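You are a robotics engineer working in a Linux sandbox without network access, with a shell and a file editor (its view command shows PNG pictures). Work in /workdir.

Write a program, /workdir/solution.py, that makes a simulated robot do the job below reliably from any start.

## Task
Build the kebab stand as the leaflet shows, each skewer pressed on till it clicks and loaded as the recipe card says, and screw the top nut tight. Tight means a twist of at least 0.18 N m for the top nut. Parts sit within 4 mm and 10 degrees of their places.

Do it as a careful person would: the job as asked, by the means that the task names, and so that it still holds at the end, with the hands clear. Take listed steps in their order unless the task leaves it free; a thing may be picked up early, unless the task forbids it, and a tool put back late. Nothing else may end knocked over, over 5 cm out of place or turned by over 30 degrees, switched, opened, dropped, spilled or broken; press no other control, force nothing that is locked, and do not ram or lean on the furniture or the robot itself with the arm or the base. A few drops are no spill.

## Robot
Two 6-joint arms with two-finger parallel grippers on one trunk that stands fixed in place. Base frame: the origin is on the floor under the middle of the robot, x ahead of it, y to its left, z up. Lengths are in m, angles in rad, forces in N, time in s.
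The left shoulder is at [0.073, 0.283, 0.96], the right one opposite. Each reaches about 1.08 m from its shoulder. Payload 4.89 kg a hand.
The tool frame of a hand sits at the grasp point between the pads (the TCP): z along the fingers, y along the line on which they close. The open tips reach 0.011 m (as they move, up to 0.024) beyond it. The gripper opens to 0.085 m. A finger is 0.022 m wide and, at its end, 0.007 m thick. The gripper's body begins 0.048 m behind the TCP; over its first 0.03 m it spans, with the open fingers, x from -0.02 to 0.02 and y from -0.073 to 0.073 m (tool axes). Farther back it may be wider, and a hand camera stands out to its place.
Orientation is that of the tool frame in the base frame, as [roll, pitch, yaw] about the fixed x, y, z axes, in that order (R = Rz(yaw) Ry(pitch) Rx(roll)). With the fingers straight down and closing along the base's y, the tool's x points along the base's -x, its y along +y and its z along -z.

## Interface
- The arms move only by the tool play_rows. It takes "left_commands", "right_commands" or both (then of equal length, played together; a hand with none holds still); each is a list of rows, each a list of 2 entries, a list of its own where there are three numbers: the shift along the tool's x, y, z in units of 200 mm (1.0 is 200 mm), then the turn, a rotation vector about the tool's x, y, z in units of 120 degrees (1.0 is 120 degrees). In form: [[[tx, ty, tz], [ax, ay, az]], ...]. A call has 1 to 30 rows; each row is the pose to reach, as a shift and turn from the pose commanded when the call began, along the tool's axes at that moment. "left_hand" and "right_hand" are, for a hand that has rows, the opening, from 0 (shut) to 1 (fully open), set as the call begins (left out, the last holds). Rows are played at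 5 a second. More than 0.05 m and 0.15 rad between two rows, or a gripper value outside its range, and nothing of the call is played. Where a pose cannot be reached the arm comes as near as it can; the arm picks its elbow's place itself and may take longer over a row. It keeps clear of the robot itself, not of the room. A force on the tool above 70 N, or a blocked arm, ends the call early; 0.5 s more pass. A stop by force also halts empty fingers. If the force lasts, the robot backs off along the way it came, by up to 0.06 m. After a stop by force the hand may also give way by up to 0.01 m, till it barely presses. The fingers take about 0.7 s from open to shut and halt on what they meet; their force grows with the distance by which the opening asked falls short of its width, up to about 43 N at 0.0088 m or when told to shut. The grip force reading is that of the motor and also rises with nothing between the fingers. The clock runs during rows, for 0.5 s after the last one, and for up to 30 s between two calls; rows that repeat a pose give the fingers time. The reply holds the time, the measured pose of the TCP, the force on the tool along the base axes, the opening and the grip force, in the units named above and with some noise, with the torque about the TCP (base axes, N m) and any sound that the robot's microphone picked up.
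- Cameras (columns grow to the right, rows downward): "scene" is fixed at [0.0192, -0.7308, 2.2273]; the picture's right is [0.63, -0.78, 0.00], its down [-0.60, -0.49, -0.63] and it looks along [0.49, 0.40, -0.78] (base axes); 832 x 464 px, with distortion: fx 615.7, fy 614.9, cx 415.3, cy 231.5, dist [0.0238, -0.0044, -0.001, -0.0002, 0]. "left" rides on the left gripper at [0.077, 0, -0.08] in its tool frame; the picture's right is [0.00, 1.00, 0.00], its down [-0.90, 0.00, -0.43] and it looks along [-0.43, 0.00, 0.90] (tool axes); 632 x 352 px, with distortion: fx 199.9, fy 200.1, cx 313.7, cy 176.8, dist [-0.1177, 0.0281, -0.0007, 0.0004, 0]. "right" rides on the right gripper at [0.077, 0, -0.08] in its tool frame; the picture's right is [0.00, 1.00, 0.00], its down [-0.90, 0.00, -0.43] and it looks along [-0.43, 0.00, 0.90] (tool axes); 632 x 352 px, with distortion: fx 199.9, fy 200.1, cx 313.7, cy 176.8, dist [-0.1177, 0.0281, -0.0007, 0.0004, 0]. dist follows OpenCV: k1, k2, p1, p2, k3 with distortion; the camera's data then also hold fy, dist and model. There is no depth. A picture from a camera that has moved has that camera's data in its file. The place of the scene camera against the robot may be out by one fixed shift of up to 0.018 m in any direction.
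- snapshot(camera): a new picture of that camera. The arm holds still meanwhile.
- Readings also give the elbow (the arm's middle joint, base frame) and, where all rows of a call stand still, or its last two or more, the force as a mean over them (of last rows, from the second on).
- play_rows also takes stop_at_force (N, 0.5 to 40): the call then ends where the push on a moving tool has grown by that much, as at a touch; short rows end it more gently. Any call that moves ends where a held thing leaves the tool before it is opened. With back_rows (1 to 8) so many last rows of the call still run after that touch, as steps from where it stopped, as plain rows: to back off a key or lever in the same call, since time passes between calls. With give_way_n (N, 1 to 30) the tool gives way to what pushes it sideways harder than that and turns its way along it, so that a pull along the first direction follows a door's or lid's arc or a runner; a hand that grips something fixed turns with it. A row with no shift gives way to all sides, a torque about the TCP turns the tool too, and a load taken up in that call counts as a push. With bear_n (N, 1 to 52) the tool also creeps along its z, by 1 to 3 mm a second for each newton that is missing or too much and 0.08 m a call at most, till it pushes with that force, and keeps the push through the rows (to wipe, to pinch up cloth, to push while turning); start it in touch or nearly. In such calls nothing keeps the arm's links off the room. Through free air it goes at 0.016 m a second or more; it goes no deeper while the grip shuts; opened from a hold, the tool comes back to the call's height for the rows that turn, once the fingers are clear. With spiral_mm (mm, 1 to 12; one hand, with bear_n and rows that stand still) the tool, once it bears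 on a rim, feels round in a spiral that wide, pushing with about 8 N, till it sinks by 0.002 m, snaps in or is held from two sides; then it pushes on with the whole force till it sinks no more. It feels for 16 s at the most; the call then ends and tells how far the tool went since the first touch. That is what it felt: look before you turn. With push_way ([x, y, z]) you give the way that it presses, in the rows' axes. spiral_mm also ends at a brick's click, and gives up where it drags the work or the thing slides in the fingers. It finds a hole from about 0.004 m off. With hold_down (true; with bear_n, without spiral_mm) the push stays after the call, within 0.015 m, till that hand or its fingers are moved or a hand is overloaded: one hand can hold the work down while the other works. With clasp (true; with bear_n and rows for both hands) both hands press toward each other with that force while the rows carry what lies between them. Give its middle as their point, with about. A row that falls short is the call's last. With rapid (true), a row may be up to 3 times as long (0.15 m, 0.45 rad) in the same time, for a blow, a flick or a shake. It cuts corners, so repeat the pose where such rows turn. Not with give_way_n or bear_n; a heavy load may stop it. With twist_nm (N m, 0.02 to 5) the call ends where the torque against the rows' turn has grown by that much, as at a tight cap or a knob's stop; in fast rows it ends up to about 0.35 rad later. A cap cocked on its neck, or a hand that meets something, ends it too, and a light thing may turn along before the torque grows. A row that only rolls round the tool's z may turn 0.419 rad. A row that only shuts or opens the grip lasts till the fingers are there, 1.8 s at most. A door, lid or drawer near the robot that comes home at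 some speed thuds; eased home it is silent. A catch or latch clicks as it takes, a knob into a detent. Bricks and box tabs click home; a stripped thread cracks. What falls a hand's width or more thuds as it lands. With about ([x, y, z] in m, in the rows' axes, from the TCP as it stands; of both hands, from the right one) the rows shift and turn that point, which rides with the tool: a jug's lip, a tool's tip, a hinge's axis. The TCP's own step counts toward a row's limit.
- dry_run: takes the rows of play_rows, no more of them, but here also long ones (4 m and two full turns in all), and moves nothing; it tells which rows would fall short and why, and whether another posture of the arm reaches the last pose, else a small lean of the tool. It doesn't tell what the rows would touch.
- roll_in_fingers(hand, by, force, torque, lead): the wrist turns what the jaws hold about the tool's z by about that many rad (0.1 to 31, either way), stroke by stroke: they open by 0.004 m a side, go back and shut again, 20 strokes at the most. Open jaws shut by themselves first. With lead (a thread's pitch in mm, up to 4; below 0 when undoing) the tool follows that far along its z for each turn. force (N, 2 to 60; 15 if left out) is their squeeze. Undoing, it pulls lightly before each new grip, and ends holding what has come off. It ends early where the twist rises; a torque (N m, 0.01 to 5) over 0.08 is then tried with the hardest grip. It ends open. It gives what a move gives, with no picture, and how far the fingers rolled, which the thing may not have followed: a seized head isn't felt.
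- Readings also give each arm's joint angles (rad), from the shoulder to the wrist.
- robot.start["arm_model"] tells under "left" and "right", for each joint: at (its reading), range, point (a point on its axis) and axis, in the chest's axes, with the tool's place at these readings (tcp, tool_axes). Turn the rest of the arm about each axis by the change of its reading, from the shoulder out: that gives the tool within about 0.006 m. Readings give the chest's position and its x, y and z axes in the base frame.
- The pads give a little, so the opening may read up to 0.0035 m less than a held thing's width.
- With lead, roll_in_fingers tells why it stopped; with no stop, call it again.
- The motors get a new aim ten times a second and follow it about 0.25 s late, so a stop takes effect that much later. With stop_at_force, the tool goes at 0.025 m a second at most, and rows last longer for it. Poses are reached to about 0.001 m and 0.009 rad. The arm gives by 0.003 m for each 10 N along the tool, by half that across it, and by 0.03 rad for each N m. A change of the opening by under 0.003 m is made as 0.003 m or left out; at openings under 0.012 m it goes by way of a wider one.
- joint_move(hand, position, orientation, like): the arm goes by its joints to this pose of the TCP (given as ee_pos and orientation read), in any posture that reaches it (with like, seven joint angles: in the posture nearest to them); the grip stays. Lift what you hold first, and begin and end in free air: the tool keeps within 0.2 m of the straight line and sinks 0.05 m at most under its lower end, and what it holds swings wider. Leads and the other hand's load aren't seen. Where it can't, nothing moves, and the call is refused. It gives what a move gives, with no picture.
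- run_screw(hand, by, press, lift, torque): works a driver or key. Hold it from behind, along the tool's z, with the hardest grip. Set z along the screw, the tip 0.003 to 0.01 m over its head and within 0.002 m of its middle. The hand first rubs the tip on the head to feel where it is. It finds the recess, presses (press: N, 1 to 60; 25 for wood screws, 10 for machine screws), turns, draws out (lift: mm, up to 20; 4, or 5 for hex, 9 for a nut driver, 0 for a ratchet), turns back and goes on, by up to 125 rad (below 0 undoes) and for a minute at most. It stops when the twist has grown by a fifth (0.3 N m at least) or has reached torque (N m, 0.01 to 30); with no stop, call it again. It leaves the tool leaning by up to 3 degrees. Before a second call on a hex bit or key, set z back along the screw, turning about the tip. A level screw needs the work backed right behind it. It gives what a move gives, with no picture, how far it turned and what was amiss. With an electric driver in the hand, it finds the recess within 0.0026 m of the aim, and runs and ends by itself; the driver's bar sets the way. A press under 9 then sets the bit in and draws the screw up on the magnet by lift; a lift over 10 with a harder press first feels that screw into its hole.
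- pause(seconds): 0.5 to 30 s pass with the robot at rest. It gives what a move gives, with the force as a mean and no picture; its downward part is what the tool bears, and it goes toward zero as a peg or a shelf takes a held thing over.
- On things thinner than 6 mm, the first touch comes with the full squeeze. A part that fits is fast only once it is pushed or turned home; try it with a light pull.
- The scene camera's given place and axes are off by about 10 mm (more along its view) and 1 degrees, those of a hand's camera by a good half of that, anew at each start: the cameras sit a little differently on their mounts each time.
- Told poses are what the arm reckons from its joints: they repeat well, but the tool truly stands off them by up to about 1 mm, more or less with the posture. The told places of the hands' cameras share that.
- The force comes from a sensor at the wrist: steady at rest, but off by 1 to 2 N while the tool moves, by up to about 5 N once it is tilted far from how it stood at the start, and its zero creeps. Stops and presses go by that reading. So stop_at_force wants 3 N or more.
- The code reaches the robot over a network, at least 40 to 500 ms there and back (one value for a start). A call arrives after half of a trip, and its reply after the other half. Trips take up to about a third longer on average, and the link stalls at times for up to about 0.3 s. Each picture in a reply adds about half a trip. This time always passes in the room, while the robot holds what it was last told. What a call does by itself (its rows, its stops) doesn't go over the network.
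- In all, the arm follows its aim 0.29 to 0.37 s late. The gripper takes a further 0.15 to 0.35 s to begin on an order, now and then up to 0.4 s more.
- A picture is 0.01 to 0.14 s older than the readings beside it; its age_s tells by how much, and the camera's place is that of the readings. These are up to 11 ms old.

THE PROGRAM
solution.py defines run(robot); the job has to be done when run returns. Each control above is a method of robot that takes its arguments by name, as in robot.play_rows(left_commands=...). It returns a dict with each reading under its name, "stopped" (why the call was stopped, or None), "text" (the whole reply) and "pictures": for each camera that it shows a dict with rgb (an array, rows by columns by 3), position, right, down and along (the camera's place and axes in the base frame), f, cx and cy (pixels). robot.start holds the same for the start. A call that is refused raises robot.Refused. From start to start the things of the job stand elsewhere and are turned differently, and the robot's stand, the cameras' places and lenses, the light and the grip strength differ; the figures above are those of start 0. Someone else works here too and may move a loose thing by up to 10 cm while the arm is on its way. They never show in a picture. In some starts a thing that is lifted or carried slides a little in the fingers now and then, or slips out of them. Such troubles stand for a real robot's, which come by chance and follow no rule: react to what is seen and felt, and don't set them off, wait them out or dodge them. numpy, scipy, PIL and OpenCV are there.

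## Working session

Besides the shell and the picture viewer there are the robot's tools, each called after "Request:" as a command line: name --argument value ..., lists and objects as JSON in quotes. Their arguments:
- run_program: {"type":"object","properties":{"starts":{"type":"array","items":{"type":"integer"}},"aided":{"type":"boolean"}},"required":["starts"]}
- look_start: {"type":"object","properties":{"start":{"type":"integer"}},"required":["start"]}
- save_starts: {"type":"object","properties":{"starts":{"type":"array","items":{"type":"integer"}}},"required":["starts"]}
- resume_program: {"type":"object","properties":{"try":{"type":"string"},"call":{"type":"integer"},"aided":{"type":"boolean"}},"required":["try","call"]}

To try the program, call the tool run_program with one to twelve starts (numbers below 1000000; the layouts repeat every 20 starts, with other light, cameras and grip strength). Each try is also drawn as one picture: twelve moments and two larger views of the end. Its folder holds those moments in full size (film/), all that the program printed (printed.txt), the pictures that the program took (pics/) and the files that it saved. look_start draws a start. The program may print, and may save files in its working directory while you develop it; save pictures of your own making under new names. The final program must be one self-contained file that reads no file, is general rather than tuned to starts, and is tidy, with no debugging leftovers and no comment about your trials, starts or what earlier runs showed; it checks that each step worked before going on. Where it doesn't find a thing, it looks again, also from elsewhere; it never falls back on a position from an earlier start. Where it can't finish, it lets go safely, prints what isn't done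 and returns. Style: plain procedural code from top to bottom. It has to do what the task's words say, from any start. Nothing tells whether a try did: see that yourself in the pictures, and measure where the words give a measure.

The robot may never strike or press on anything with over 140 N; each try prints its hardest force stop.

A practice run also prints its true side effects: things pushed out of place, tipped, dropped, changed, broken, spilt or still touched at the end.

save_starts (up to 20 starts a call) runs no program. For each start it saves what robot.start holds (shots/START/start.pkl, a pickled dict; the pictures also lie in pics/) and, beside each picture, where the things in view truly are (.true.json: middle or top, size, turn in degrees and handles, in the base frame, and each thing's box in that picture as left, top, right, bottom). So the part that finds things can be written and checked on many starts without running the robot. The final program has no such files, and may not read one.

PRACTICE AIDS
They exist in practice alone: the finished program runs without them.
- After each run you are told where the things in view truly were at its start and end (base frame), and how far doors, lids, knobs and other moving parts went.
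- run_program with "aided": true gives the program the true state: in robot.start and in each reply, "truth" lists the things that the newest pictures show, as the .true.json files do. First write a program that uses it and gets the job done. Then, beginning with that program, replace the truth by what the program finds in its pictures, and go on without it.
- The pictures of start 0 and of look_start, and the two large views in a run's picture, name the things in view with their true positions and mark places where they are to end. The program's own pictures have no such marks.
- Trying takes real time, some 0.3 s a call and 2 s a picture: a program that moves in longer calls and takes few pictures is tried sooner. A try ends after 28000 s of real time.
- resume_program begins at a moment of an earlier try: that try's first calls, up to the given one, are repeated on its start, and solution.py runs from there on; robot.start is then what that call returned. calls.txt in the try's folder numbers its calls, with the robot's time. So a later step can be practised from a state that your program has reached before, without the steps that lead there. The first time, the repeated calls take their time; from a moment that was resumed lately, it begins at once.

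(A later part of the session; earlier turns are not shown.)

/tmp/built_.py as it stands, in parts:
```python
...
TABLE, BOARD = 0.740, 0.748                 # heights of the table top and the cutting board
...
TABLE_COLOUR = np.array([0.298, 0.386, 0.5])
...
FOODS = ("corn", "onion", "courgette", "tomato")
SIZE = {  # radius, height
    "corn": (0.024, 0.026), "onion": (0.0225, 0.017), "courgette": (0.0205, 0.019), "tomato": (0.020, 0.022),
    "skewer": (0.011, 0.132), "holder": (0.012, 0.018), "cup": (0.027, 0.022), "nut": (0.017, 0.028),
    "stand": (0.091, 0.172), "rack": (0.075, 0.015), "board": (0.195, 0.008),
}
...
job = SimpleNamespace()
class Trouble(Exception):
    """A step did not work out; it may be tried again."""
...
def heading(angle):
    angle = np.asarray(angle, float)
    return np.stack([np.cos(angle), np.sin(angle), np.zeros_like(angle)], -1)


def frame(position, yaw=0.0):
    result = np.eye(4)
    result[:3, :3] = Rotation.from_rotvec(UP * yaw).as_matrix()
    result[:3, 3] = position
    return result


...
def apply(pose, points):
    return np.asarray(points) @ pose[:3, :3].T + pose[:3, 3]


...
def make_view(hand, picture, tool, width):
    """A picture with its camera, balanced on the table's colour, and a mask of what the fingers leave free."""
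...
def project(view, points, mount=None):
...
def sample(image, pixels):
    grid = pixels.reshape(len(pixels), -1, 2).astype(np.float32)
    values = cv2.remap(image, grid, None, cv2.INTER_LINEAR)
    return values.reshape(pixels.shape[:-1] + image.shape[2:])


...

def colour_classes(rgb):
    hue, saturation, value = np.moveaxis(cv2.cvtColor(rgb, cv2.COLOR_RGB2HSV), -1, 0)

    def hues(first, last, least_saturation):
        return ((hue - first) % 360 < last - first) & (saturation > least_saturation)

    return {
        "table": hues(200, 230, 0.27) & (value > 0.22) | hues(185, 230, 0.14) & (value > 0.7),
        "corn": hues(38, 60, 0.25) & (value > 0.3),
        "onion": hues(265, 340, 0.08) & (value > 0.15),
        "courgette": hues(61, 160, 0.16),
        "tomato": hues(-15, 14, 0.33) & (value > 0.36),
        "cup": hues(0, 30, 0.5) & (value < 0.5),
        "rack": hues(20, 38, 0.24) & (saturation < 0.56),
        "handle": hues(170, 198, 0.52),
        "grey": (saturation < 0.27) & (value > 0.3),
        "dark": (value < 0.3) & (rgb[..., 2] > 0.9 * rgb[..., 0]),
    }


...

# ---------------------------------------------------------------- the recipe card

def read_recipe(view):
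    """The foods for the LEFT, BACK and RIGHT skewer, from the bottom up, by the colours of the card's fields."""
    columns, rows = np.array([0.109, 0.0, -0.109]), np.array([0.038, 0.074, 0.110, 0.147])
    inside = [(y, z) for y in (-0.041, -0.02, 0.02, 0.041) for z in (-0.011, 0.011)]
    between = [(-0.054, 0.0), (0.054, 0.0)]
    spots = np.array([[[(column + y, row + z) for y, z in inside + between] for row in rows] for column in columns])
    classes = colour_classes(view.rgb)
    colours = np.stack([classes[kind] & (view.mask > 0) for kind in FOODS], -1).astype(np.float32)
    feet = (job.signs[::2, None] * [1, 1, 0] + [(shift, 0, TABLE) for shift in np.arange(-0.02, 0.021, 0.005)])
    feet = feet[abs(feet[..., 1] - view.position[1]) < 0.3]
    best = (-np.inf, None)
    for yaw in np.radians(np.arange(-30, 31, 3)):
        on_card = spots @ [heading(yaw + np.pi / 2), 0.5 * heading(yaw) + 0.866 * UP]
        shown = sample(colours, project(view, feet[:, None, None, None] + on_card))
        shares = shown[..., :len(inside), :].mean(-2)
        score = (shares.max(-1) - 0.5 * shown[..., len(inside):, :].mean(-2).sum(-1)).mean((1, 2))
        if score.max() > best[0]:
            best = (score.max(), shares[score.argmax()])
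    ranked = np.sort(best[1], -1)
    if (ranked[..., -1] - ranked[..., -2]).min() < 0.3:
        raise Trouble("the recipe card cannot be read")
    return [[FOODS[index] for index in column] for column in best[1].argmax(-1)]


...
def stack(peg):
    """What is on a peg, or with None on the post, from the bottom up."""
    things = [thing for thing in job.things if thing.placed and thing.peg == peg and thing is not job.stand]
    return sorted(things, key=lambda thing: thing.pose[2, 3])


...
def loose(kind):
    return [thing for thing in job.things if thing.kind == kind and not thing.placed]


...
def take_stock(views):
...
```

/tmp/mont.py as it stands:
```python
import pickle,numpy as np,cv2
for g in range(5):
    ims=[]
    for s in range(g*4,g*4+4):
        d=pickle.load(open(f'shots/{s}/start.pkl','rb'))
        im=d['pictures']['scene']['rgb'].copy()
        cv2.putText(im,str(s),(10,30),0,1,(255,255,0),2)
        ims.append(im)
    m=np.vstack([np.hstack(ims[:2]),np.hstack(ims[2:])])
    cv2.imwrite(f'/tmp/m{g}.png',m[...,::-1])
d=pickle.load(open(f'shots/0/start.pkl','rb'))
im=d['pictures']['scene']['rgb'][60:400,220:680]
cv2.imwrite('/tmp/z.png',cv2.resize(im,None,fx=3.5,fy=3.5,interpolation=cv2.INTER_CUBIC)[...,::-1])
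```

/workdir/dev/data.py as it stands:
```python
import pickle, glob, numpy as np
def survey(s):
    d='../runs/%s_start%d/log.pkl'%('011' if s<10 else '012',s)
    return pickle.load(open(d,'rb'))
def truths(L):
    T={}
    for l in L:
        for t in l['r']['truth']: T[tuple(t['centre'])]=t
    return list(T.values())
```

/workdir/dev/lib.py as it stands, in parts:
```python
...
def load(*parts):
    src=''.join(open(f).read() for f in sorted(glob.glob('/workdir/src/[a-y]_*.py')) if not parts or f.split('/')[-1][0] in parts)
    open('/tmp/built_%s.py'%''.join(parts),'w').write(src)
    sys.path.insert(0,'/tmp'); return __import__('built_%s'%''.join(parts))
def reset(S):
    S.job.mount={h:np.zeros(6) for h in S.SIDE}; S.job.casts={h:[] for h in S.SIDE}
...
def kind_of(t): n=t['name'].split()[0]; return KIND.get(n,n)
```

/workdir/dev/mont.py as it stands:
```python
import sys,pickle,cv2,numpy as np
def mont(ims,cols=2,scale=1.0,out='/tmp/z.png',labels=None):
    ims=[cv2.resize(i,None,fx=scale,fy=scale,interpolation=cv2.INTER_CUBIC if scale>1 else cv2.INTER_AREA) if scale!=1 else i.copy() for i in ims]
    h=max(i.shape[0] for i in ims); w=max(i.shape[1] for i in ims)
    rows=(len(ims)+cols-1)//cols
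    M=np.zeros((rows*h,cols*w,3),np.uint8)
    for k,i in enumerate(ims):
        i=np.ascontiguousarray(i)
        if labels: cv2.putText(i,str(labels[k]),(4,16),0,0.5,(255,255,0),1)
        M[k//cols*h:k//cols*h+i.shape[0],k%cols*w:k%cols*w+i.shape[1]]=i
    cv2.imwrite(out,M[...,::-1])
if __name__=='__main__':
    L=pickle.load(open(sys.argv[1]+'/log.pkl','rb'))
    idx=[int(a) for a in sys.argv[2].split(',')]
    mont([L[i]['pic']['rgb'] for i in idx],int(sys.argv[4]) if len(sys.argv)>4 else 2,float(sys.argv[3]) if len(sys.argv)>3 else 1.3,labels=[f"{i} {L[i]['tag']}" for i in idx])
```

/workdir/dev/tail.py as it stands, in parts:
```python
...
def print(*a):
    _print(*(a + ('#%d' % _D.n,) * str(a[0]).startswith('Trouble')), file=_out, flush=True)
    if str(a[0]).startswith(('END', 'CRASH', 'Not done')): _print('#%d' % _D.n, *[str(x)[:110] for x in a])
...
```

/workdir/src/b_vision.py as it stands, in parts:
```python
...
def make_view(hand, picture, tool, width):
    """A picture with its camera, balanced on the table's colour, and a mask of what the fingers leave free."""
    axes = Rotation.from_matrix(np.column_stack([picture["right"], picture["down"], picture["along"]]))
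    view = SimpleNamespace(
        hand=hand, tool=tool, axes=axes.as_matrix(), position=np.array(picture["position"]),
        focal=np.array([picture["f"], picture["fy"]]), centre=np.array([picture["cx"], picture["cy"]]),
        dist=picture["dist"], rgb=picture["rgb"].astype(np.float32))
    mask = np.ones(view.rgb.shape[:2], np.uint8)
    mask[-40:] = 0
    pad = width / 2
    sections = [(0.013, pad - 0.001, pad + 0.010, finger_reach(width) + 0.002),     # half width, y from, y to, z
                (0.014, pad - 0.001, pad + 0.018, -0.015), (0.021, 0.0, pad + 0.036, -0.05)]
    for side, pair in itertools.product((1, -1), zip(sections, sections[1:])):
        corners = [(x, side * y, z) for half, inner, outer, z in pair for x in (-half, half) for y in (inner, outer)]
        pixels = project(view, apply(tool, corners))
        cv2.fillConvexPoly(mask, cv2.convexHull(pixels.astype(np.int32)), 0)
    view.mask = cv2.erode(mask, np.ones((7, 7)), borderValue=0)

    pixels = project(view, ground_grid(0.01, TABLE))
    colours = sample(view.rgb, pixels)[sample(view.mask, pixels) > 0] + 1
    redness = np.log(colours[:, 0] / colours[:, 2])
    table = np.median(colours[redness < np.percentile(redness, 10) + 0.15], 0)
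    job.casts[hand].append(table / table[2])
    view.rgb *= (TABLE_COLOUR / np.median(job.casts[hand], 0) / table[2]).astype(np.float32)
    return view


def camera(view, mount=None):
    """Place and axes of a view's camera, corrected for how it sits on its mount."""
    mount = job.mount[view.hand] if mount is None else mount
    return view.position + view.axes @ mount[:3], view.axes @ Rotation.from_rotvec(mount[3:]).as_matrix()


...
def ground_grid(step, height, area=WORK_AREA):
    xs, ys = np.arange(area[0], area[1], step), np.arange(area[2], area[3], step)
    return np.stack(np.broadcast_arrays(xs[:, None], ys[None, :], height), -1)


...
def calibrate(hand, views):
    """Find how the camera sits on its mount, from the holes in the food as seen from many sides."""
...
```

```bash
cd /workdir; cat dev/lib.py | head -60; cat dev/vv.py; ls runs; ls shots | tr '\n' ' '; df -h /workdir | tail -1
```

```text
import sys,glob,pickle,numpy as np
from data import *
from mont import mont
def load(*parts):
    src=''.join(open(f).read() for f in sorted(glob.glob('/workdir/src/[a-y]_*.py')) if not parts or f.split('/')[-1][0] in parts)
    open('/tmp/built_%s.py'%''.join(parts),'w').write(src)
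    sys.path.insert(0,'/tmp'); return __import__('built_%s'%''.join(parts))
def reset(S):
    S.job.mount={h:np.zeros(6) for h in S.SIDE}; S.job.casts={h:[] for h in S.SIDE}
np.set_printoptions(suppress=True,precision=4,linewidth=200)
KIND={'kebab':'stand','butter':'cup','three-armed':'holder','upright':'skewer'}
def kind_of(t): n=t['name'].split()[0]; return KIND.get(n,n)
import sys,pickle,glob,numpy as np
from mont import mont
# usage: vv.py run n1,n2,... [scale cols crop]
run=sys.argv[1]; ns=[int(x) for x in sys.argv[2].split(',')]
scale=float(sys.argv[3]) if len(sys.argv)>3 else 1.0; cols=int(sys.argv[4]) if len(sys.argv)>4 else 2
crop=[int(x) for x in sys.argv[5].split(',')] if len(sys.argv)>5 else None
have=sorted(int(f[-7:-3]) for f in glob.glob('/workdir/runs/%s/v*.pk'%run))
ims=[];lab=[]
for n in ns:
    n=min(have,key=lambda h:abs(h-n)); d=pickle.load(open('/workdir/runs/%s/v%04d.pk'%(run,n),'rb')); im=d['pic']['rgb']
    if im.dtype!=np.uint8: im=(np.clip(im,0,1)*255).astype(np.uint8)
    if crop: im=im[crop[1]:crop[3],crop[0]:crop[2]]
    ims.append(im); lab.append('%d %s'%(n,d['ctx']))
mont(ims,cols,scale,labels=lab)
002_start1
003_start10
004_start10
005_start10
006_start10
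007_start10
008_start10
009_start10
010_start10
011_start0
011_start1
011_start2
011_start3
011_start4
011_start5
011_start6
011_start7
011_start8
011_start9
012_start10
012_start11
012_start12
012_start13
012_start14
012_start15
012_start16
012_start17
012_start18
012_start19
013_start0
013_start10
013_start15
013_start4
014_start0
014_start10
014_start15
014_start4
015_start10
016_start10
017_start10
018_start10
019_start10
020_start0
020_start1
020_start10
020_start15
020_start2
020_start3
020_start4
020_start5
020_start6
020_start7
020_start8
020_start9
021_start10
022_start10
023_start10
024_start10
025_start10
026_start0
026_start11
026_start12
026_start13
026_start14
026_start15
026_start2
026_start3
026_start5
026_start6
026_start8
026_start9
027_start13
028_start13
029_start13
0 1 10 11 12 13 14 15 16 17 18 19 2 3 4 5 6 7 8 9 /dev/vda        252G  6.1G   76G   8% /
```

Request:
save_starts --starts '[1000,1001,1002,1003,1004,1005,1006,1007,1008,1009,1010,1011,1012,1013,1014,1015,1016,1017,1018,1019]'

```text
shots/1000: start.pkl, pics/000_scene.true.json, pics/000_right.true.json, pics/000_left.true.json
shots/1001: start.pkl, pics/000_scene.true.json, pics/000_right.true.json, pics/000_left.true.json
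shots/1002: start.pkl, pics/000_scene.true.json, pics/000_right.true.json, pics/000_left.true.json
shots/1003: start.pkl, pics/000_scene.true.json, pics/000_right.true.json, pics/000_left.true.json
shots/1004: start.pkl, pics/000_scene.true.json, pics/000_right.true.json, pics/000_left.true.json
shots/1005: start.pkl, pics/000_scene.true.json, pics/000_right.true.json, pics/000_left.true.json
shots/1006: start.pkl, pics/000_scene.true.json, pics/000_right.true.json, pics/000_left.true.json
shots/1007: start.pkl, pics/000_scene.true.json, pics/000_right.true.json, pics/000_left.true.json
shots/1008: start.pkl, pics/000_scene.true.json, pics/000_right.true.json, pics/000_left.true.json
shots/1009: start.pkl, pics/000_scene.true.json, pics/000_right.true.json, pics/000_left.true.json
shots/1010: start.pkl, pics/000_scene.true.json, pics/000_right.true.json, pics/000_left.true.json
shots/1011: start.pkl, pics/000_scene.true.json, pics/000_right.true.json, pics/000_left.true.json
shots/1012: start.pkl, pics/000_scene.true.json, pics/000_right.true.json, pics/000_left.true.json
shots/1013: start.pkl, pics/000_scene.true.json, pics/000_right.true.json, pics/000_left.true.json
shots/1014: start.pkl, pics/000_scene.true.json, pics/000_right.true.json, pics/000_left.true.json
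shots/1015: start.pkl, pics/000_scene.true.json, pics/000_right.true.json, pics/000_left.true.json
shots/1016: start.pkl, pics/000_scene.true.json, pics/000_right.true.json, pics/000_left.true.json
shots/1017: start.pkl, pics/000_scene.true.json, pics/000_right.true.json, pics/000_left.true.json
shots/1018: start.pkl, pics/000_scene.true.json, pics/000_right.true.json, pics/000_left.true.json
shots/1019: start.pkl, pics/000_scene.true.json, pics/000_right.true.json, pics/000_left.true.json
```

```bash
cd /workdir; cat dev/data.py dev/mont.py; python3 - <<'E'
import glob,pickle
import sys; sys.path.insert(0,'dev')
for r in sorted(glob.glob('runs/0*')):
    fs=sorted(glob.glob(r+'/v*.pk'))[15:24]
    for f in fs:
        try: d=pickle.load(open(f,'rb'))
        except Exception as e: print(f,e); break
        if d.get('ctx')=='learn_recipe': print(f,end=' ')
E
```

```text
import pickle, glob, numpy as np
def survey(s):
    d='../runs/%s_start%d/log.pkl'%('011' if s<10 else '012',s)
    return pickle.load(open(d,'rb'))
def truths(L):
    T={}
    for l in L:
        for t in l['r']['truth']: T[tuple(t['centre'])]=t
    return list(T.values())
import sys,pickle,cv2,numpy as np
def mont(ims,cols=2,scale=1.0,out='/tmp/z.png',labels=None):
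    ims=[cv2.resize(i,None,fx=scale,fy=scale,interpolation=cv2.INTER_CUBIC if scale>1 else cv2.INTER_AREA) if scale!=1 else i.copy() for i in ims]
    h=max(i.shape[0] for i in ims); w=max(i.shape[1] for i in ims)
    rows=(len(ims)+cols-1)//cols
    M=np.zeros((rows*h,cols*w,3),np.uint8)
    for k,i in enumerate(ims):
        i=np.ascontiguousarray(i)
        if labels: cv2.putText(i,str(labels[k]),(4,16),0,0.5,(255,255,0),1)
        M[k//cols*h:k//cols*h+i.shape[0],k%cols*w:k%cols*w+i.shape[1]]=i
    cv2.imwrite(out,M[...,::-1])
if __name__=='__main__':
    L=pickle.load(open(sys.argv[1]+'/log.pkl','rb'))
    idx=[int(a) for a in sys.argv[2].split(',')]
    mont([L[i]['pic']['rgb'] for i in idx],int(sys.argv[4]) if len(sys.argv)>4 else 2,float(sys.argv[3]) if len(sys.argv)>3 else 1.3,labels=[f"{i} {L[i]['tag']}" for i in idx])
runs/014_start0/v0045.pk runs/014_start10/v0045.pk runs/014_start15/v0045.pk runs/014_start4/v0045.pk runs/020_start0/v0045.pk runs/020_start1/v0045.pk runs/020_start10/v0045.pk runs/020_start15/v0045.pk runs/020_start2/v0045.pk runs/020_start3/v0045.pk runs/020_start4/v0045.pk runs/020_start5/v0045.pk runs/020_start6/v0045.pk runs/020_start7/v0045.pk runs/020_start8/v0045.pk runs/020_start9/v0045.pk runs/026_start0/v0045.pk runs/026_start11/v0045.pk runs/026_start12/v0045.pk runs/026_start13/v0045.pk runs/026_start14/v0045.pk runs/026_start15/v0045.pk runs/026_start2/v0045.pk runs/026_start3/v0045.pk runs/026_start5/v0045.pk runs/026_start6/v0045.pk runs/026_start8/v0045.pk runs/026_start9/v0045.pk 
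```

Request:
save_starts --starts '[1020,1021,1022,1023,1024,1025,1026,1027,1028,1029,1030,1031,1032,1033,1034,1035,1036,1037,1038,1039]'

```text
shots/1020: start.pkl, pics/000_scene.true.json, pics/000_right.true.json, pics/000_left.true.json
shots/1021: start.pkl, pics/000_scene.true.json, pics/000_right.true.json, pics/000_left.true.json
shots/1022: start.pkl, pics/000_scene.true.json, pics/000_right.true.json, pics/000_left.true.json
shots/1023: start.pkl, pics/000_scene.true.json, pics/000_right.true.json, pics/000_left.true.json
shots/1024: start.pkl, pics/000_scene.true.json, pics/000_right.true.json, pics/000_left.true.json
shots/1025: start.pkl, pics/000_scene.true.json, pics/000_right.true.json, pics/000_left.true.json
shots/1026: start.pkl, pics/000_scene.true.json, pics/000_right.true.json, pics/000_left.true.json
shots/1027: start.pkl, pics/000_scene.true.json, pics/000_right.true.json, pics/000_left.true.json
shots/1028: start.pkl, pics/000_scene.true.json, pics/000_right.true.json, pics/000_left.true.json
shots/1029: start.pkl, pics/000_scene.true.json, pics/000_right.true.json, pics/000_left.true.json
shots/1030: start.pkl, pics/000_scene.true.json, pics/000_right.true.json, pics/000_left.true.json
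shots/1031: start.pkl, pics/000_scene.true.json, pics/000_right.true.json, pics/000_left.true.json
shots/1032: start.pkl, pics/000_scene.true.json, pics/000_right.true.json, pics/000_left.true.json
shots/1033: start.pkl, pics/000_scene.true.json, pics/000_right.true.json, pics/000_left.true.json
shots/1034: start.pkl, pics/000_scene.true.json, pics/000_right.true.json, pics/000_left.true.json
shots/1035: start.pkl, pics/000_scene.true.json, pics/000_right.true.json, pics/000_left.true.json
shots/1036: start.pkl, pics/000_scene.true.json, pics/000_right.true.json, pics/000_left.true.json
shots/1037: start.pkl, pics/000_scene.true.json, pics/000_right.true.json, pics/000_left.true.json
shots/1038: start.pkl, pics/000_scene.true.json, pics/000_right.true.json, pics/000_left.true.json
shots/1039: start.pkl, pics/000_scene.true.json, pics/000_right.true.json, pics/000_left.true.json
```

```bash
cd /workdir/dev; python3 - <<'E'
import glob,pickle,numpy as np
from mont import mont
ims=[];lab=[]
for f in sorted(glob.glob('../runs/026*/v0045.pk'))+['../runs/020_start%d/v0045.pk'%s for s in (1,4,7,10)]:
    d=pickle.load(open(f,'rb')); ims.append(d['pic']['rgb'][20:230,150:480]); lab.append(f.split('/')[2])
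mont(ims,4,1.0,labels=lab)
E
```

```text
(no output)
```

View /tmp/z.png

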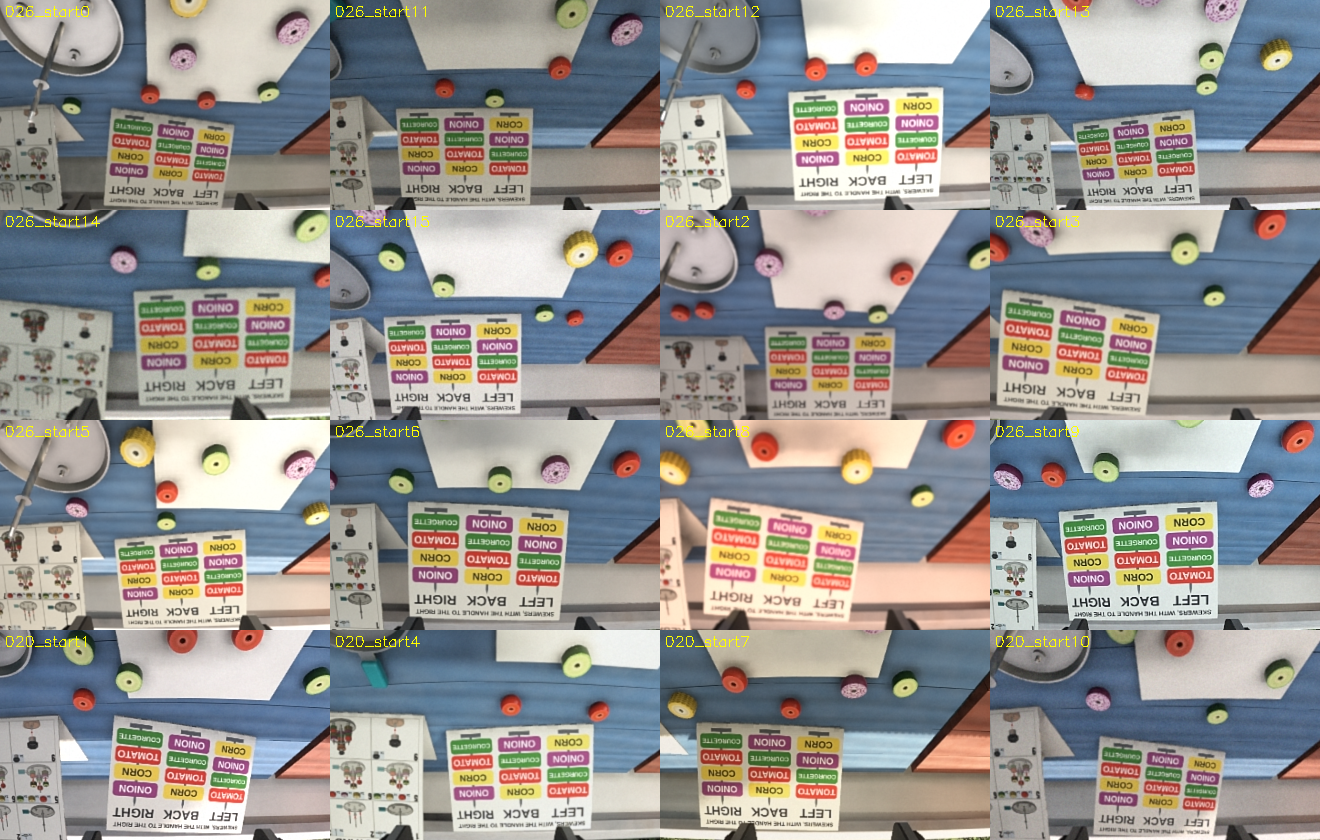

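```bash
cd /workdir; python3 - <<'E'
import re
p='src/b_vision.py'; s=open(p).read()
old=s[s.index('def colour_classes(rgb):'):s.index('    return {\n        "table"')]
new='''def in_hues(hsv, first, last, least_saturation):
    return ((hsv[..., 0] - first) % 360 < last - first) & (hsv[..., 1] > least_saturation)


def colour_classes(rgb):
    hsv = cv2.cvtColor(rgb, cv2.COLOR_RGB2HSV)
    saturation, value = hsv[..., 1], hsv[..., 2]
'''
s=s.replace(old,new)
s=re.sub(r'(?<![_\w])hues\(', 'in_hues(hsv, ', s)
s=s.replace('''    classes = colour_classes(view.rgb)
    colours = np.stack([classes[kind] & (view.mask > 0) for kind in FOODS], -1).astype(np.float32)
''','''    hsv = cv2.cvtColor(view.rgb, cv2.COLOR_RGB2HSV)
    colours = np.stack([in_hues(hsv, *CARD_COLOURS[kind]) & (view.mask > 0) for kind in FOODS], -1).astype(np.float32)
''')
s=s.replace('''# ---------------------------------------------------------------- the recipe card

''','''# ---------------------------------------------------------------- the recipe card

CARD_COLOURS = {"corn": (35, 85, 0.25), "onion": (265, 335, 0.15), "courgette": (90, 170, 0.16), "tomato": (-20, 20, 0.3)}


''')
open(p,'w').write(s)
E
cat > dev/card.py <<'E'
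import glob,pickle,numpy as np,cv2
from lib import *
S=load()
src=open('/tmp/built_.py').read()
import inspect
code=inspect.getsource(S.read_recipe).replace("    ranked =","    job.dbg=best\n    ranked =").replace("best = (score.max(), shares[score.argmax()])","best = (score.max(), shares[score.argmax()], project(view, feet[score.argmax()] + on_card))")
exec(code,vars(S))
for f in sorted(glob.glob('../runs/026*/v0045.pk'))+['../runs/020_start%d/v0045.pk'%s for s in (1,4,7,10)]:
    d=pickle.load(open(f,'rb')); vars(S.job).update(d['job'])
    v=S.make_view(d['hand'],d['pic'],d['tool'],d['width'])
    try: r=S.read_recipe(v)
    except S.Trouble as e: r=None
    b=S.job.dbg; rk=np.sort(b[1],-1); hsv=cv2.cvtColor(S.sample(v.rgb,b[2][:,:,:8].reshape(12,8,2)),cv2.COLOR_RGB2HSV)
    want='corn onion courgette tomato onion courgette tomato corn courgette tomato corn onion'.split()
    out=[]
    for k in S.FOODS:
        h=hsv[[i for i in range(12) if want[i]==k]].reshape(-1,3); hh=(h[:,0]+30)%360-30
        out.append('%s %3.0f-%3.0f s%.2f'%(k[:3],*np.percentile(hh,[15,85]),np.percentile(h[:,1],15)))
    print(f.split('/')[2], r and sum(r,[])==want, '%.2f %.2f'%(b[0],(rk[...,-1]-rk[...,-2]).min()), ' | '.join(out), np.median(S.job.casts['left'],0).round(2))
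E
cd dev; python3 card.py
```

```text
026_start0 True 0.99 0.95 cor  47- 48 s0.53 | oni 320-324 s0.36 | cou 106-113 s0.33 | tom   4-  6 s0.53 [0.64 0.81 1.  ]
026_start11 True 1.00 0.99 cor  47- 48 s0.52 | oni 320-324 s0.45 | cou 110-113 s0.49 | tom   4-  5 s0.65 [0.64 0.82 1.  ]
026_start12 True 1.00 0.98 cor  52- 56 s0.47 | oni 316-320 s0.40 | cou 112-114 s0.40 | tom   3-  4 s0.52 [0.63 0.81 1.  ]
026_start13 True 1.00 1.00 cor  47- 48 s0.48 | oni 315-319 s0.42 | cou 113-116 s0.43 | tom   3-  4 s0.58 [0.6  0.79 1.  ]
026_start14 True 1.00 0.95 cor  48- 49 s0.48 | oni 317-321 s0.31 | cou 112-116 s0.35 | tom   3-  5 s0.47 [0.62 0.81 1.  ]
026_start15 True 1.00 1.00 cor  47- 48 s0.54 | oni 318-321 s0.45 | cou 112-114 s0.47 | tom   3-  4 s0.62 [0.6  0.78 1.  ]
026_start2 True 0.98 0.87 cor  47- 48 s0.49 | oni 319-323 s0.30 | cou 108-113 s0.30 | tom   3-  5 s0.46 [0.66 0.8  1.  ]
026_start3 True 1.00 1.00 cor  48- 49 s0.52 | oni 319-322 s0.41 | cou 111-114 s0.45 | tom   3-  4 s0.56 [0.66 0.82 1.  ]
026_start5 True 1.00 0.99 cor  49- 51 s0.47 | oni 316-321 s0.39 | cou 111-113 s0.45 | tom   3-  5 s0.58 [0.67 0.84 1.  ]
026_start6 True 0.99 0.97 cor  47- 48 s0.51 | oni 319-321 s0.40 | cou 112-113 s0.44 | tom   3-  5 s0.50 [0.63 0.81 1.  ]
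026_start8 True 1.00 0.99 cor  65- 71 s0.43 | oni 316-318 s0.40 | cou 109-112 s0.41 | tom   4-  5 s0.50 [0.82 0.89 1.  ]
026_start9 True 1.00 1.00 cor  48- 49 s0.54 | oni 316-318 s0.49 | cou 114-116 s0.48 | tom   3-  4 s0.64 [0.56 0.78 1.  ]
020_start1 True 1.00 1.00 cor  48- 48 s0.57 | oni 317-320 s0.49 | cou 110-115 s0.49 | tom   3-  5 s0.66 [0.6  0.77 1.  ]
020_start4 True 1.00 1.00 cor  51- 54 s0.42 | oni 314-316 s0.43 | cou 112-115 s0.42 | tom   2-  4 s0.55 [0.64 0.84 1.  ]
020_start7 True 1.00 0.97 cor  48- 53 s0.49 | oni 320-325 s0.45 | cou 107-111 s0.51 | tom   4-  6 s0.59 [0.71 0.87 1.  ]
020_start10 True 1.00 1.00 cor  47- 48 s0.56 | oni 320-324 s0.46 | cou 110-113 s0.45 | tom   4-  5 s0.62 [0.61 0.78 1.  ]
```

```bash
cd /workdir/dev; cat > light.py <<'E'
import glob,pickle,numpy as np,cv2
from lib import *
from scipy.spatial.transform import Rotation
S=load(); rows=[]
for d in sorted(glob.glob('../shots/*'),key=lambda p:int(p.split('/')[-1])):
    st=pickle.load(open(d+'/start.pkl','rb'))
    for h in ('left','right'):
        reset(S); pic=st['pictures'][h]
        tool=S.frame(st[h+'_ee_pos']); tool[:3,:3]=Rotation.from_euler('xyz',st[h+'_orientation']).as_matrix()
        v=S.make_view(h,pic,tool,0.085)
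        raw=pic['rgb'].astype(float); g=np.median((v.rgb/np.maximum(raw,1)).reshape(-1,3),0)
        gray=cv2.cvtColor(pic['rgb'],cv2.COLOR_RGB2GRAY).astype(np.float32)
        rows.append((d.split('/')[-1],h,*S.job.casts[h][0][:2],*(255*g),(raw.max(-1)>=254).mean(),np.percentile(abs(cv2.Laplacian(cv2.GaussianBlur(gray,(0,0),0.8),-1)),99)))
rows.sort(key=lambda r:min(r[4:7]))
for r in rows[:14]+rows[-4:]: print(r[0],r[1],np.round(r[2:],2))
A=np.array([r[2:] for r in rows]); print(A.min(0),np.median(A,0),A.max(0))
print('warm',[(r[0],r[1][0],round(r[2],2)) for r in sorted(rows,key=lambda r:-r[2])[:8]])
print('cold',[(r[0],r[1][0],round(r[2],2)) for r in sorted(rows,key=lambda r:r[2])[:5]])
print('blur',[(r[0],r[1][0],round(r[-1],1)) for r in sorted(rows,key=lambda r:r[-1])[:12]])
E
python3 light.py
```

```text
1038 left [ 0.68  0.86  0.64  0.66  0.74  0.2  41.37]
1038 right [ 0.68  0.85  0.65  0.67  0.74  0.12 37.26]
5 right [ 0.66  0.84  0.69  0.7   0.76  0.06 41.87]
8 left [ 0.81  0.88  0.72  0.85  0.97  0.06 21.86]
1004 left [ 0.61  0.82  0.76  0.74  0.78  0.05 38.14]
1005 left [ 0.61  0.81  0.77  0.75  0.79  0.06 29.33]
4 right [ 0.64  0.83  0.76  0.75  0.81  0.04 31.42]
1014 left [ 0.58  0.79  0.79  0.76  0.77  0.07 28.18]
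9 right [ 0.58  0.8   0.8   0.76  0.79  0.06 36.77]
1004 right [ 0.59  0.84  0.86  0.79  0.85  0.01 18.88]
1013 left [ 0.62  0.82  0.81  0.79  0.84  0.01 35.35]
1022 left [ 0.67  0.84  0.79  0.81  0.88  0.03 37.26]
12 left [ 0.63  0.81  0.79  0.79  0.84  0.03 32.51]
4 left [ 0.64  0.83  0.81  0.81  0.87  0.   30.57]
1008 left [ 0.62  0.8   1.33  1.34  1.39  0.   27.57]
1033 right [ 0.56  0.77  1.44  1.36  1.36  0.   25.59]
1026 right [ 0.58  0.76  1.49  1.46  1.44  0.   29.39]
17 right [ 0.5   0.88  2.    1.47  1.67  0.   19.72]
[ 0.4004  0.7281  0.643   0.6597  0.7377  0.     16.0998] [ 0.6137  0.8084  1.0133  0.9903  1.0427  0.0012 28.4922] [ 0.8111  0.8927  2.0477  1.4674  1.6695  0.2029 44.1023]
warm [('8', 'l', np.float32(0.81)), ('7', 'l', np.float32(0.69)), ('1023', 'r', np.float32(0.69)), ('3', 'r', np.float32(0.69)), ('1020', 'r', np.float32(0.69)), ('1038', 'l', np.float32(0.68)), ('1018', 'l', np.float32(0.68)), ('1038', 'r', np.float32(0.68))]
cold [('1036', 'r', np.float32(0.4)), ('1017', 'r', np.float32(0.41)), ('1039', 'r', np.float32(0.45)), ('16', 'r', np.float32(0.47)), ('0', 'r', np.float32(0.48))]
blur [('1006', 'r', np.float32(16.1)), ('1013', 'r', np.float32(17.4)), ('1030', 'r', np.float32(17.9)), ('2', 'l', np.float32(18.5)), ('12', 'r', np.float32(18.7)), ('1004', 'r', np.float32(18.9)), ('10', 'r', np.float32(18.9)), ('1026', 'l', np.float32(19.2)), ('1035', 'l', np.float32(19.4)), ('17', 'r', np.float32(19.7)), ('1019', 'l', np.float32(20.5)), ('18', 'l', np.float32(20.7))]
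```

```bash
cd /workdir/dev; python3 - <<'E'
import glob,pickle,numpy as np
from mont import mont
ims=[];lab=[]
for s,h in [(1038,'left'),(1038,'right'),(1005,'left'),(1036,'right'),(1017,'right'),(1006,'right')]:
    st=pickle.load(open('../shots/%d/start.pkl'%s,'rb')); ims.append(st['pictures'][h]['rgb']); lab.append('%d %s'%(s,h))
mont(ims,2,1.0,labels=lab)
E
```

```text
(no output)
```

View /tmp/z.png

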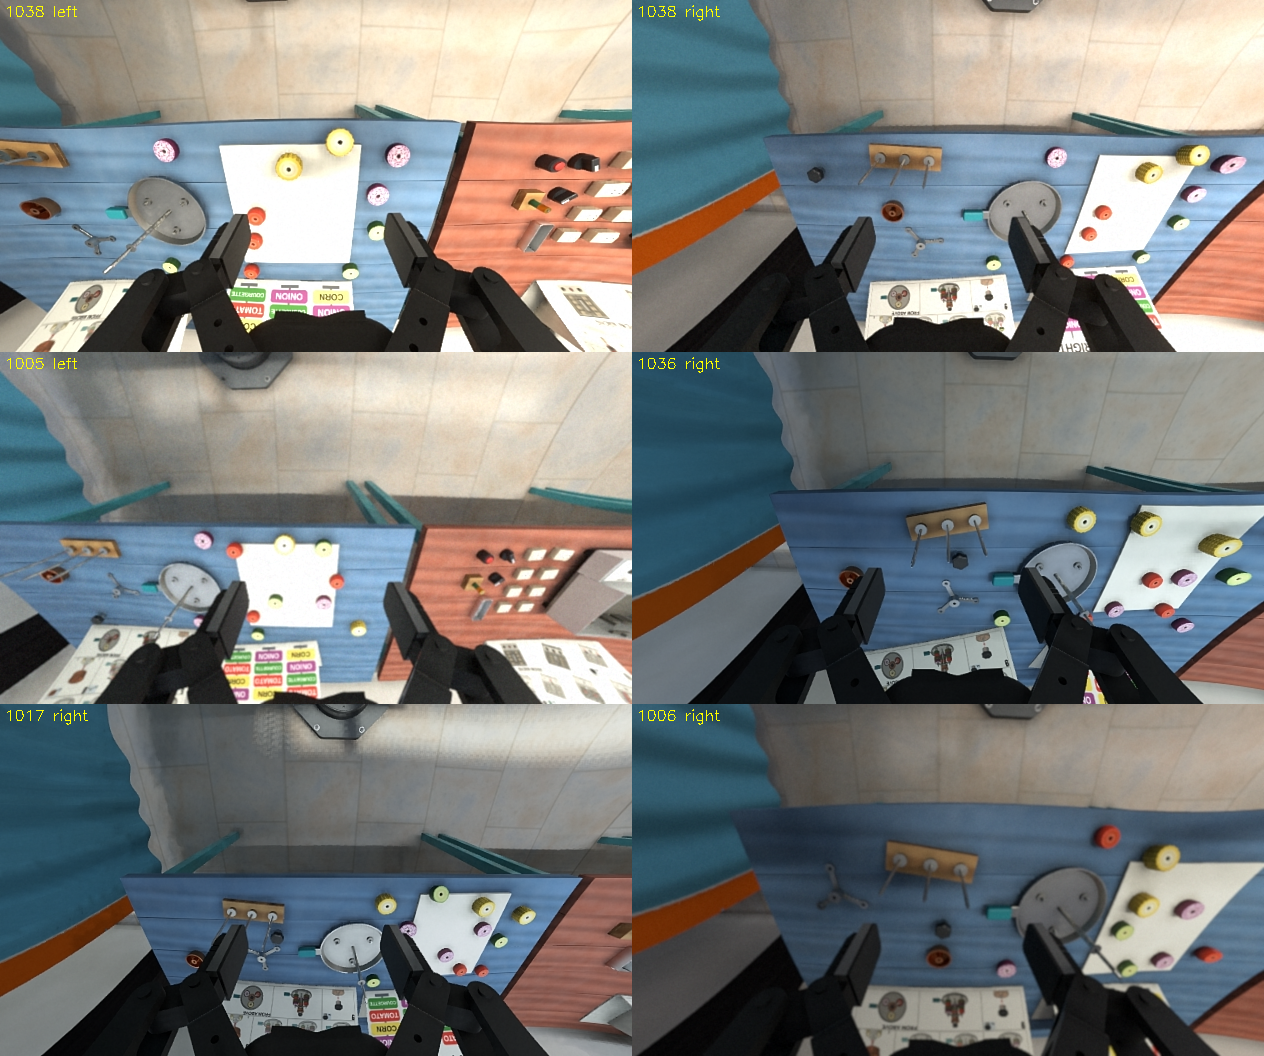

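```bash
cd /workdir; python3 - <<'E'
p='src/b_vision.py'; s=open(p).read()
old=s[s.index("    pixels = project(view, ground_grid(0.01, TABLE))"):s.index("def camera(view")]
new='''    pixels = project(view, ground_grid(0.01, TABLE))
    colours = sample(view.rgb, pixels)[sample(view.mask, pixels) > 0] + 1
    redness = np.log(colours[:, 0] / colours[:, 2])
    bluish = (redness > -0.8) & (redness < -0.05)
    if bluish.sum() < 10:
        raise Trouble(f"the {hand} camera does not see the table")
    table = np.median(colours[bluish & (redness < np.percentile(redness[bluish], 15) + 0.15)], 0)
    job.casts[hand].append(table / table[2])
    gains = (TABLE_COLOUR / np.median(job.casts[hand], 0) / table[2]).astype(np.float32)
    view.rgb = np.minimum(view.rgb * gains, 255 * gains.min())      # so that what is overexposed takes no tint
    return view


'''
s=s.replace(old,new)
s=s.replace('"corn": in_hues(hsv, 38, 60, 0.25)','"corn": in_hues(hsv, 38, 61, 0.25)')
s=s.replace('"courgette": in_hues(hsv, 61, 160, 0.16)','"courgette": in_hues(hsv, 63, 160, 0.16)')
open(p,'w').write(s)
E
cat > dev/stress.py <<'E'
import glob,pickle,numpy as np,cv2,sys,time
from lib import *
S=load()
def base(t):
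    k=kind_of(t); c=np.array(t['centre']); a=np.radians(t['yaw'])
    if k=='stand': c-=0.0295*S.heading(a)
    if k=='holder': c-=0.013*S.heading(a+np.pi/2)
    return c
def test(run,limits,blur=0):
    D=[pickle.load(open(f,'rb')) for f in sorted(glob.glob('../runs/%s/v00[0-4]*.pk'%run))]
    D=[d for d in D if d['ctx']=='survey']; vars(S.job).update(D[0]['job']); reset(S)
    T={tuple(t['centre']):t for d in D for t in d['truth'] or []}; T=list(T.values())
    if limits is not None:
        G={}
        for h in S.SIDE:
            g=[]
            for d in D:
                if d['hand']==h:
                    v=S.make_view(h,d['pic'],d['tool'],d['width']); raw=d['pic']['rgb'].astype(float); ok=(raw.max(-1)<150)&(raw.min(-1)>30)
                    g.append(255*np.median(v.rgb[ok]/raw[ok],0))
            G[h]=np.median(g,0)/limits
        for d in D:
            im=d['pic']['rgb'].astype(np.float32)*G[d['hand']]
            if blur: im=cv2.GaussianBlur(im,(0,0),blur)
            d['pic']['rgb']=np.clip(im,0,255).astype(np.uint8)
        reset(S)
    V=[S.make_view(d['hand'],d['pic'],d['tool'],d['width']) for d in D]
    try:
        for h in S.SIDE: S.calibrate(h,[v for v in V if v.hand==h])
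        S.take_stock(V)
    except S.Trouble as e: return 'TROUBLE %s'%e
    out=[]; worst=0
    for t in T:
        k=kind_of(t)
        if k not in S.SIZE or k in('rack','board'): continue
        e=min([np.linalg.norm(S.apply(x.pose,[0,0,S.SIZE[k][1]/2])[:2]-base(t)[:2]) for x in S.job.things if x.kind==k]+[1])
        if e>0.004: out.append('%s %.0f'%(k,e*1000))
        else: worst=max(worst,e)
    n={k:len(S.loose(k)) for k in S.FOODS+S.POST_PARTS+('skewer',)}
    return 'worst %.1f'%(worst*1000),out,[(k,c) for k,c in n.items() if c!=(1 if k in S.POST_PARTS else 3)]
if __name__=='__main__':
  for run in sys.argv[1:]:
    for lim in (None,(0.6,0.62,0.68),(0.6,0.72,0.85),(0.75,0.68,0.6)):
        print(run,lim,test(run,None if lim is None else np.array(lim)),flush=True)
E
cd dev; export OMP_NUM_THREADS=1; (python3 stress.py 026_start0 026_start8 026_start11 026_start14 > /tmp/a.txt 2>&1 &) ; time python3 stress.py 026_start2 026_start13 020_start1 020_start10; sleep 5; cat /tmp/a.txt
```

```text
026_start2 None ('worst 1.4', [], [])
026_start2 (0.6, 0.62, 0.68) ('worst 1.3', ['courgette 1000', 'courgette 1000', 'onion 125', 'courgette 1000'], [('onion', 2), ('courgette', 0)])
026_start2 (0.6, 0.72, 0.85) ('worst 1.3', ['courgette 1000', 'courgette 1000', 'onion 125', 'courgette 1000'], [('onion', 2), ('courgette', 0)])
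026_start2 (0.75, 0.68, 0.6) ('worst 1.4', ['courgette 1000', 'courgette 1000', 'onion 125', 'courgette 1000'], [('onion', 2), ('courgette', 0)])
026_start13 None ('worst 1.4', [], [])
026_start13 (0.6, 0.62, 0.68) ('worst 1.5', ['courgette 1000', 'courgette 1000', 'courgette 1000'], [('courgette', 0)])
026_start13 (0.6, 0.72, 0.85) ('worst 1.5', ['courgette 1000', 'courgette 1000', 'courgette 1000'], [('courgette', 0)])
026_start13 (0.75, 0.68, 0.6) ('worst 1.5', ['courgette 528', 'courgette 488'], [('courgette', 1)])
020_start1 None ('worst 1.6', [], [])
020_start1 (0.6, 0.62, 0.68) ('worst 1.5', ['courgette 1000', 'courgette 1000', 'onion 91', 'onion 283', 'courgette 1000'], [('onion', 1), ('courgette', 0)])
020_start1 (0.6, 0.72, 0.85) ('worst 1.5', ['courgette 1000', 'courgette 1000', 'onion 91', 'onion 283', 'courgette 1000'], [('onion', 1), ('courgette', 0)])
020_start1 (0.75, 0.68, 0.6) ('worst 1.5', ['courgette 1000', 'courgette 1000', 'onion 91', 'onion 283', 'courgette 1000'], [('onion', 1), ('courgette', 0)])
020_start10 None ('worst 1.1', [], [])
020_start10 (0.6, 0.62, 0.68) TROUBLE the right camera sees too little of the food to be calibrated
020_start10 (0.6, 0.72, 0.85) TROUBLE the right camera sees too little of the food to be calibrated
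020_start10 (0.75, 0.68, 0.6) TROUBLE the right camera sees too little of the food to be calibrated
026_start0 None ('worst 1.7', [], [])
026_start0 (0.6, 0.62, 0.68) ('worst 2.0', ['onion 1000', 'courgette 260', 'courgette 428', 'onion 1000', 'onion 1000'], [('onion', 0), ('courgette', 1)])
026_start0 (0.6, 0.72, 0.85) ('worst 2.0', ['onion 1000', 'courgette 260', 'courgette 428', 'onion 1000', 'onion 1000'], [('onion', 0), ('courgette', 1)])
026_start0 (0.75, 0.68, 0.6) ('worst 2.0', ['onion 1000', 'courgette 260', 'courgette 428', 'onion 1000', 'onion 1000'], [('onion', 0), ('courgette', 1)])
026_start8 None ('worst 1.0', ['courgette 357'], [('courgette', 2)])
026_start8 (0.6, 0.62, 0.68) ('worst 0.9', ['onion 75', 'courgette 421', 'courgette 387'], [('onion', 2), ('courgette', 1)])
026_start8 (0.6, 0.72, 0.85) ('worst 0.9', ['onion 75', 'courgette 421', 'courgette 387'], [('onion', 2), ('courgette', 1)])
026_start8 (0.75, 0.68, 0.6) ('worst 0.9', ['onion 75', 'courgette 421', 'courgette 387'], [('onion', 2), ('courgette', 1)])
026_start11 None ('worst 1.5', [], [])
026_start11 (0.6, 0.62, 0.68) TROUBLE the right camera sees too little of the food to be calibrated
026_start11 (0.6, 0.72, 0.85) TROUBLE the right camera sees too little of the food to be calibrated
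026_start11 (0.75, 0.68, 0.6) TROUBLE the right camera sees too little of the food to be calibrated
026_start14 None ('worst 1.4', [], [])
026_start14 (0.6, 0.62, 0.68) TROUBLE the right camera sees too little of the food to be calibrated
026_start14 (0.6, 0.72, 0.85) TROUBLE the right camera sees too little of the food to be calibrated
026_start14 (0.75, 0.68, 0.6) TROUBLE the right camera sees too little of the food to be calibrated
real	2m48.117s
user	2m44.236s
sys	0m2.912s
```

```bash
cd /workdir/dev; cat > tops.py <<'E'
import glob,pickle,numpy as np,cv2,sys
from lib import *
S=load(); ims=[]; 
for run in ['026_start2','026_start13','026_start8','026_start5','026_start9','026_start11']:
    D=[pickle.load(open(f,'rb')) for f in sorted(glob.glob('../runs/%s/v00[0-4]*.pk'%run))]
    vars(S.job).update(D[-1]['job']); D=[d for d in D if d['ctx']=='survey']
    row=[]
    for k in S.FOODS:
      for th in S.loose(k)[:2]:
        top=S.apply(th.pose,[0,0,S.SIZE[k][1]]); best=None
        for d in D:
            v=S.make_view(d['hand'],d['pic'],d['tool'],d['width']); o=S.camera(v)[0]-top
            if S.sample(v.mask,S.project(v,top[None,None]))[0,0] and (best is None or o[2]/np.linalg.norm(o)>best[0]): best=(o[2]/np.linalg.norm(o),v,d)
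        _,v,d=best; g=S.ground_grid(0.0005,top[2],np.repeat(top[:2],2)+0.035*np.array([-1,1,-1,1]))[:140,:140]
        raw=S.sample(d['pic']['rgb'].astype(np.float32),S.project(v,g)); row.append(raw.astype(np.uint8))
        gain=np.median((v.rgb/np.maximum(d['pic']['rgb'],1))[d['pic']['rgb'].max(-1)<150],0)
        r=np.linalg.norm(g[...,:2]-top[:2],axis=-1)/S.SIZE[k][0]
        if th is S.loose(k)[0]: print(run,d['hand'][0],k[:4],(255*gain).round(2),[np.median(raw[(r>a)&(r<b)]*gain,0).round(2).tolist() for a,b in((0.3,0.5),(0.5,0.75),(0.8,0.95))])
    ims+=row
mont(ims,8,1.0)
E
python3 tops.py | sed 's/0\.\([0-9][0-9]\)[0-9]*/.\1/g'
```

```text
026_start2 r corn [1.04 1.04 1.05] [[.79, .75, .63], [.80, .74, .55], [.73, .66, .37]]
026_start2 l onio [0.8  .85 .88] [[.68, .58, .66], [.68, .57, .66], [.61, .50, .60]]
026_start2 l cour [.95 1.02 1.05] [[.63, .66, .47], [.62, .66, .46], [.52, .58, .41]]
026_start2 l toma [0.8  .85 .88] [[.73, .37, .31], [.74, .36, .28], [.64, .38, .36]]
026_start13 l corn [.81 .79 .82] [[.80, .77, .72], [.80, .77, .62], [.75, .69, .40]]
026_start13 l onio [.81 0.8  .82] [[.62, .51, .60], [.62, .50, .60], [.56, .46, .54]]
026_start13 l cour [.81 0.8  .83] [[.67, .68, .51], [.64, .68, .49], [.58, .62, .46]]
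026_start13 r toma [.82 .85 .89] [[.70, .31, .21], [.68, .28, .21], [.47, .28, .33]]
026_start8 r corn [1.19 1.17 1.23] [[1.0700000524520874, 1.0499999523162842, .92], [1.0800000429153442, 1.0399999618530273, .79], [1.0, .92, .52]]
026_start8 l onio [.66 .79 .91] [[.60, .52, .60], [.60, .51, .60], [.56, .49, .56]]
026_start8 r cour [.88 .86 0.9 ] [[.43, .44, .31], [.43, .44, .30], [.37, .41, .28]]
026_start8 r toma [1.2  1.18 1.23] [[.93, .40, .28], [.94, .38, .27], [.70, .30, .28]]
026_start5 l corn [.85 .88 .96] [[.70, .68, .57], [.72, .67, .46], [.62, .56, .33]]
026_start5 l onio [.78 .81 .88] [[.75, .67, .75], [.75, .66, .76], [.73, .62, .72]]
026_start5 l cour [.78 .82 .88] [[.62, .63, .46], [.61, .62, .44], [.56, .60, .43]]
026_start5 l toma [.78 .82 .88] [[.69, .33, .25], [.69, .31, .23], [.66, .31, .28]]
026_start9 r corn [1.03 .99 1.01] [[.92, .87, .75], [.94, .87, .64], [.85, .75, .43]]
026_start9 l onio [1.14 1.07 1.07] [[.81, .67, .75], [.79, .64, .75], [.68, .55, .67]]
026_start9 l cour [.97 0.9  0.9 ] [[.67, .68, 0.5], [.64, .67, .47], [.57, .62, .44]]
026_start9 r toma [1.07 1.02 1.04] [[.81, .34, .25], [.81, .33, .25], [.58, .25, .25]]
026_start11 l corn [1.04 1.06 1.12] [[.82, .80, .69], [.82, .79, .61], [.70, .63, .40]]
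026_start11 l onio [1.05 1.06 1.13] [[.63, .54, .61], [.63, .54, .62], [.58, .50, .56]]
026_start11 l cour [1.14 1.16 1.22] [[.58, .61, .43], [.57, .61, .41], [.50, .56, .38]]
026_start11 l toma [1.13 1.14 1.21] [[.75, .33, .25], [.75, .31, .23], [.56, .28, .25]]
```

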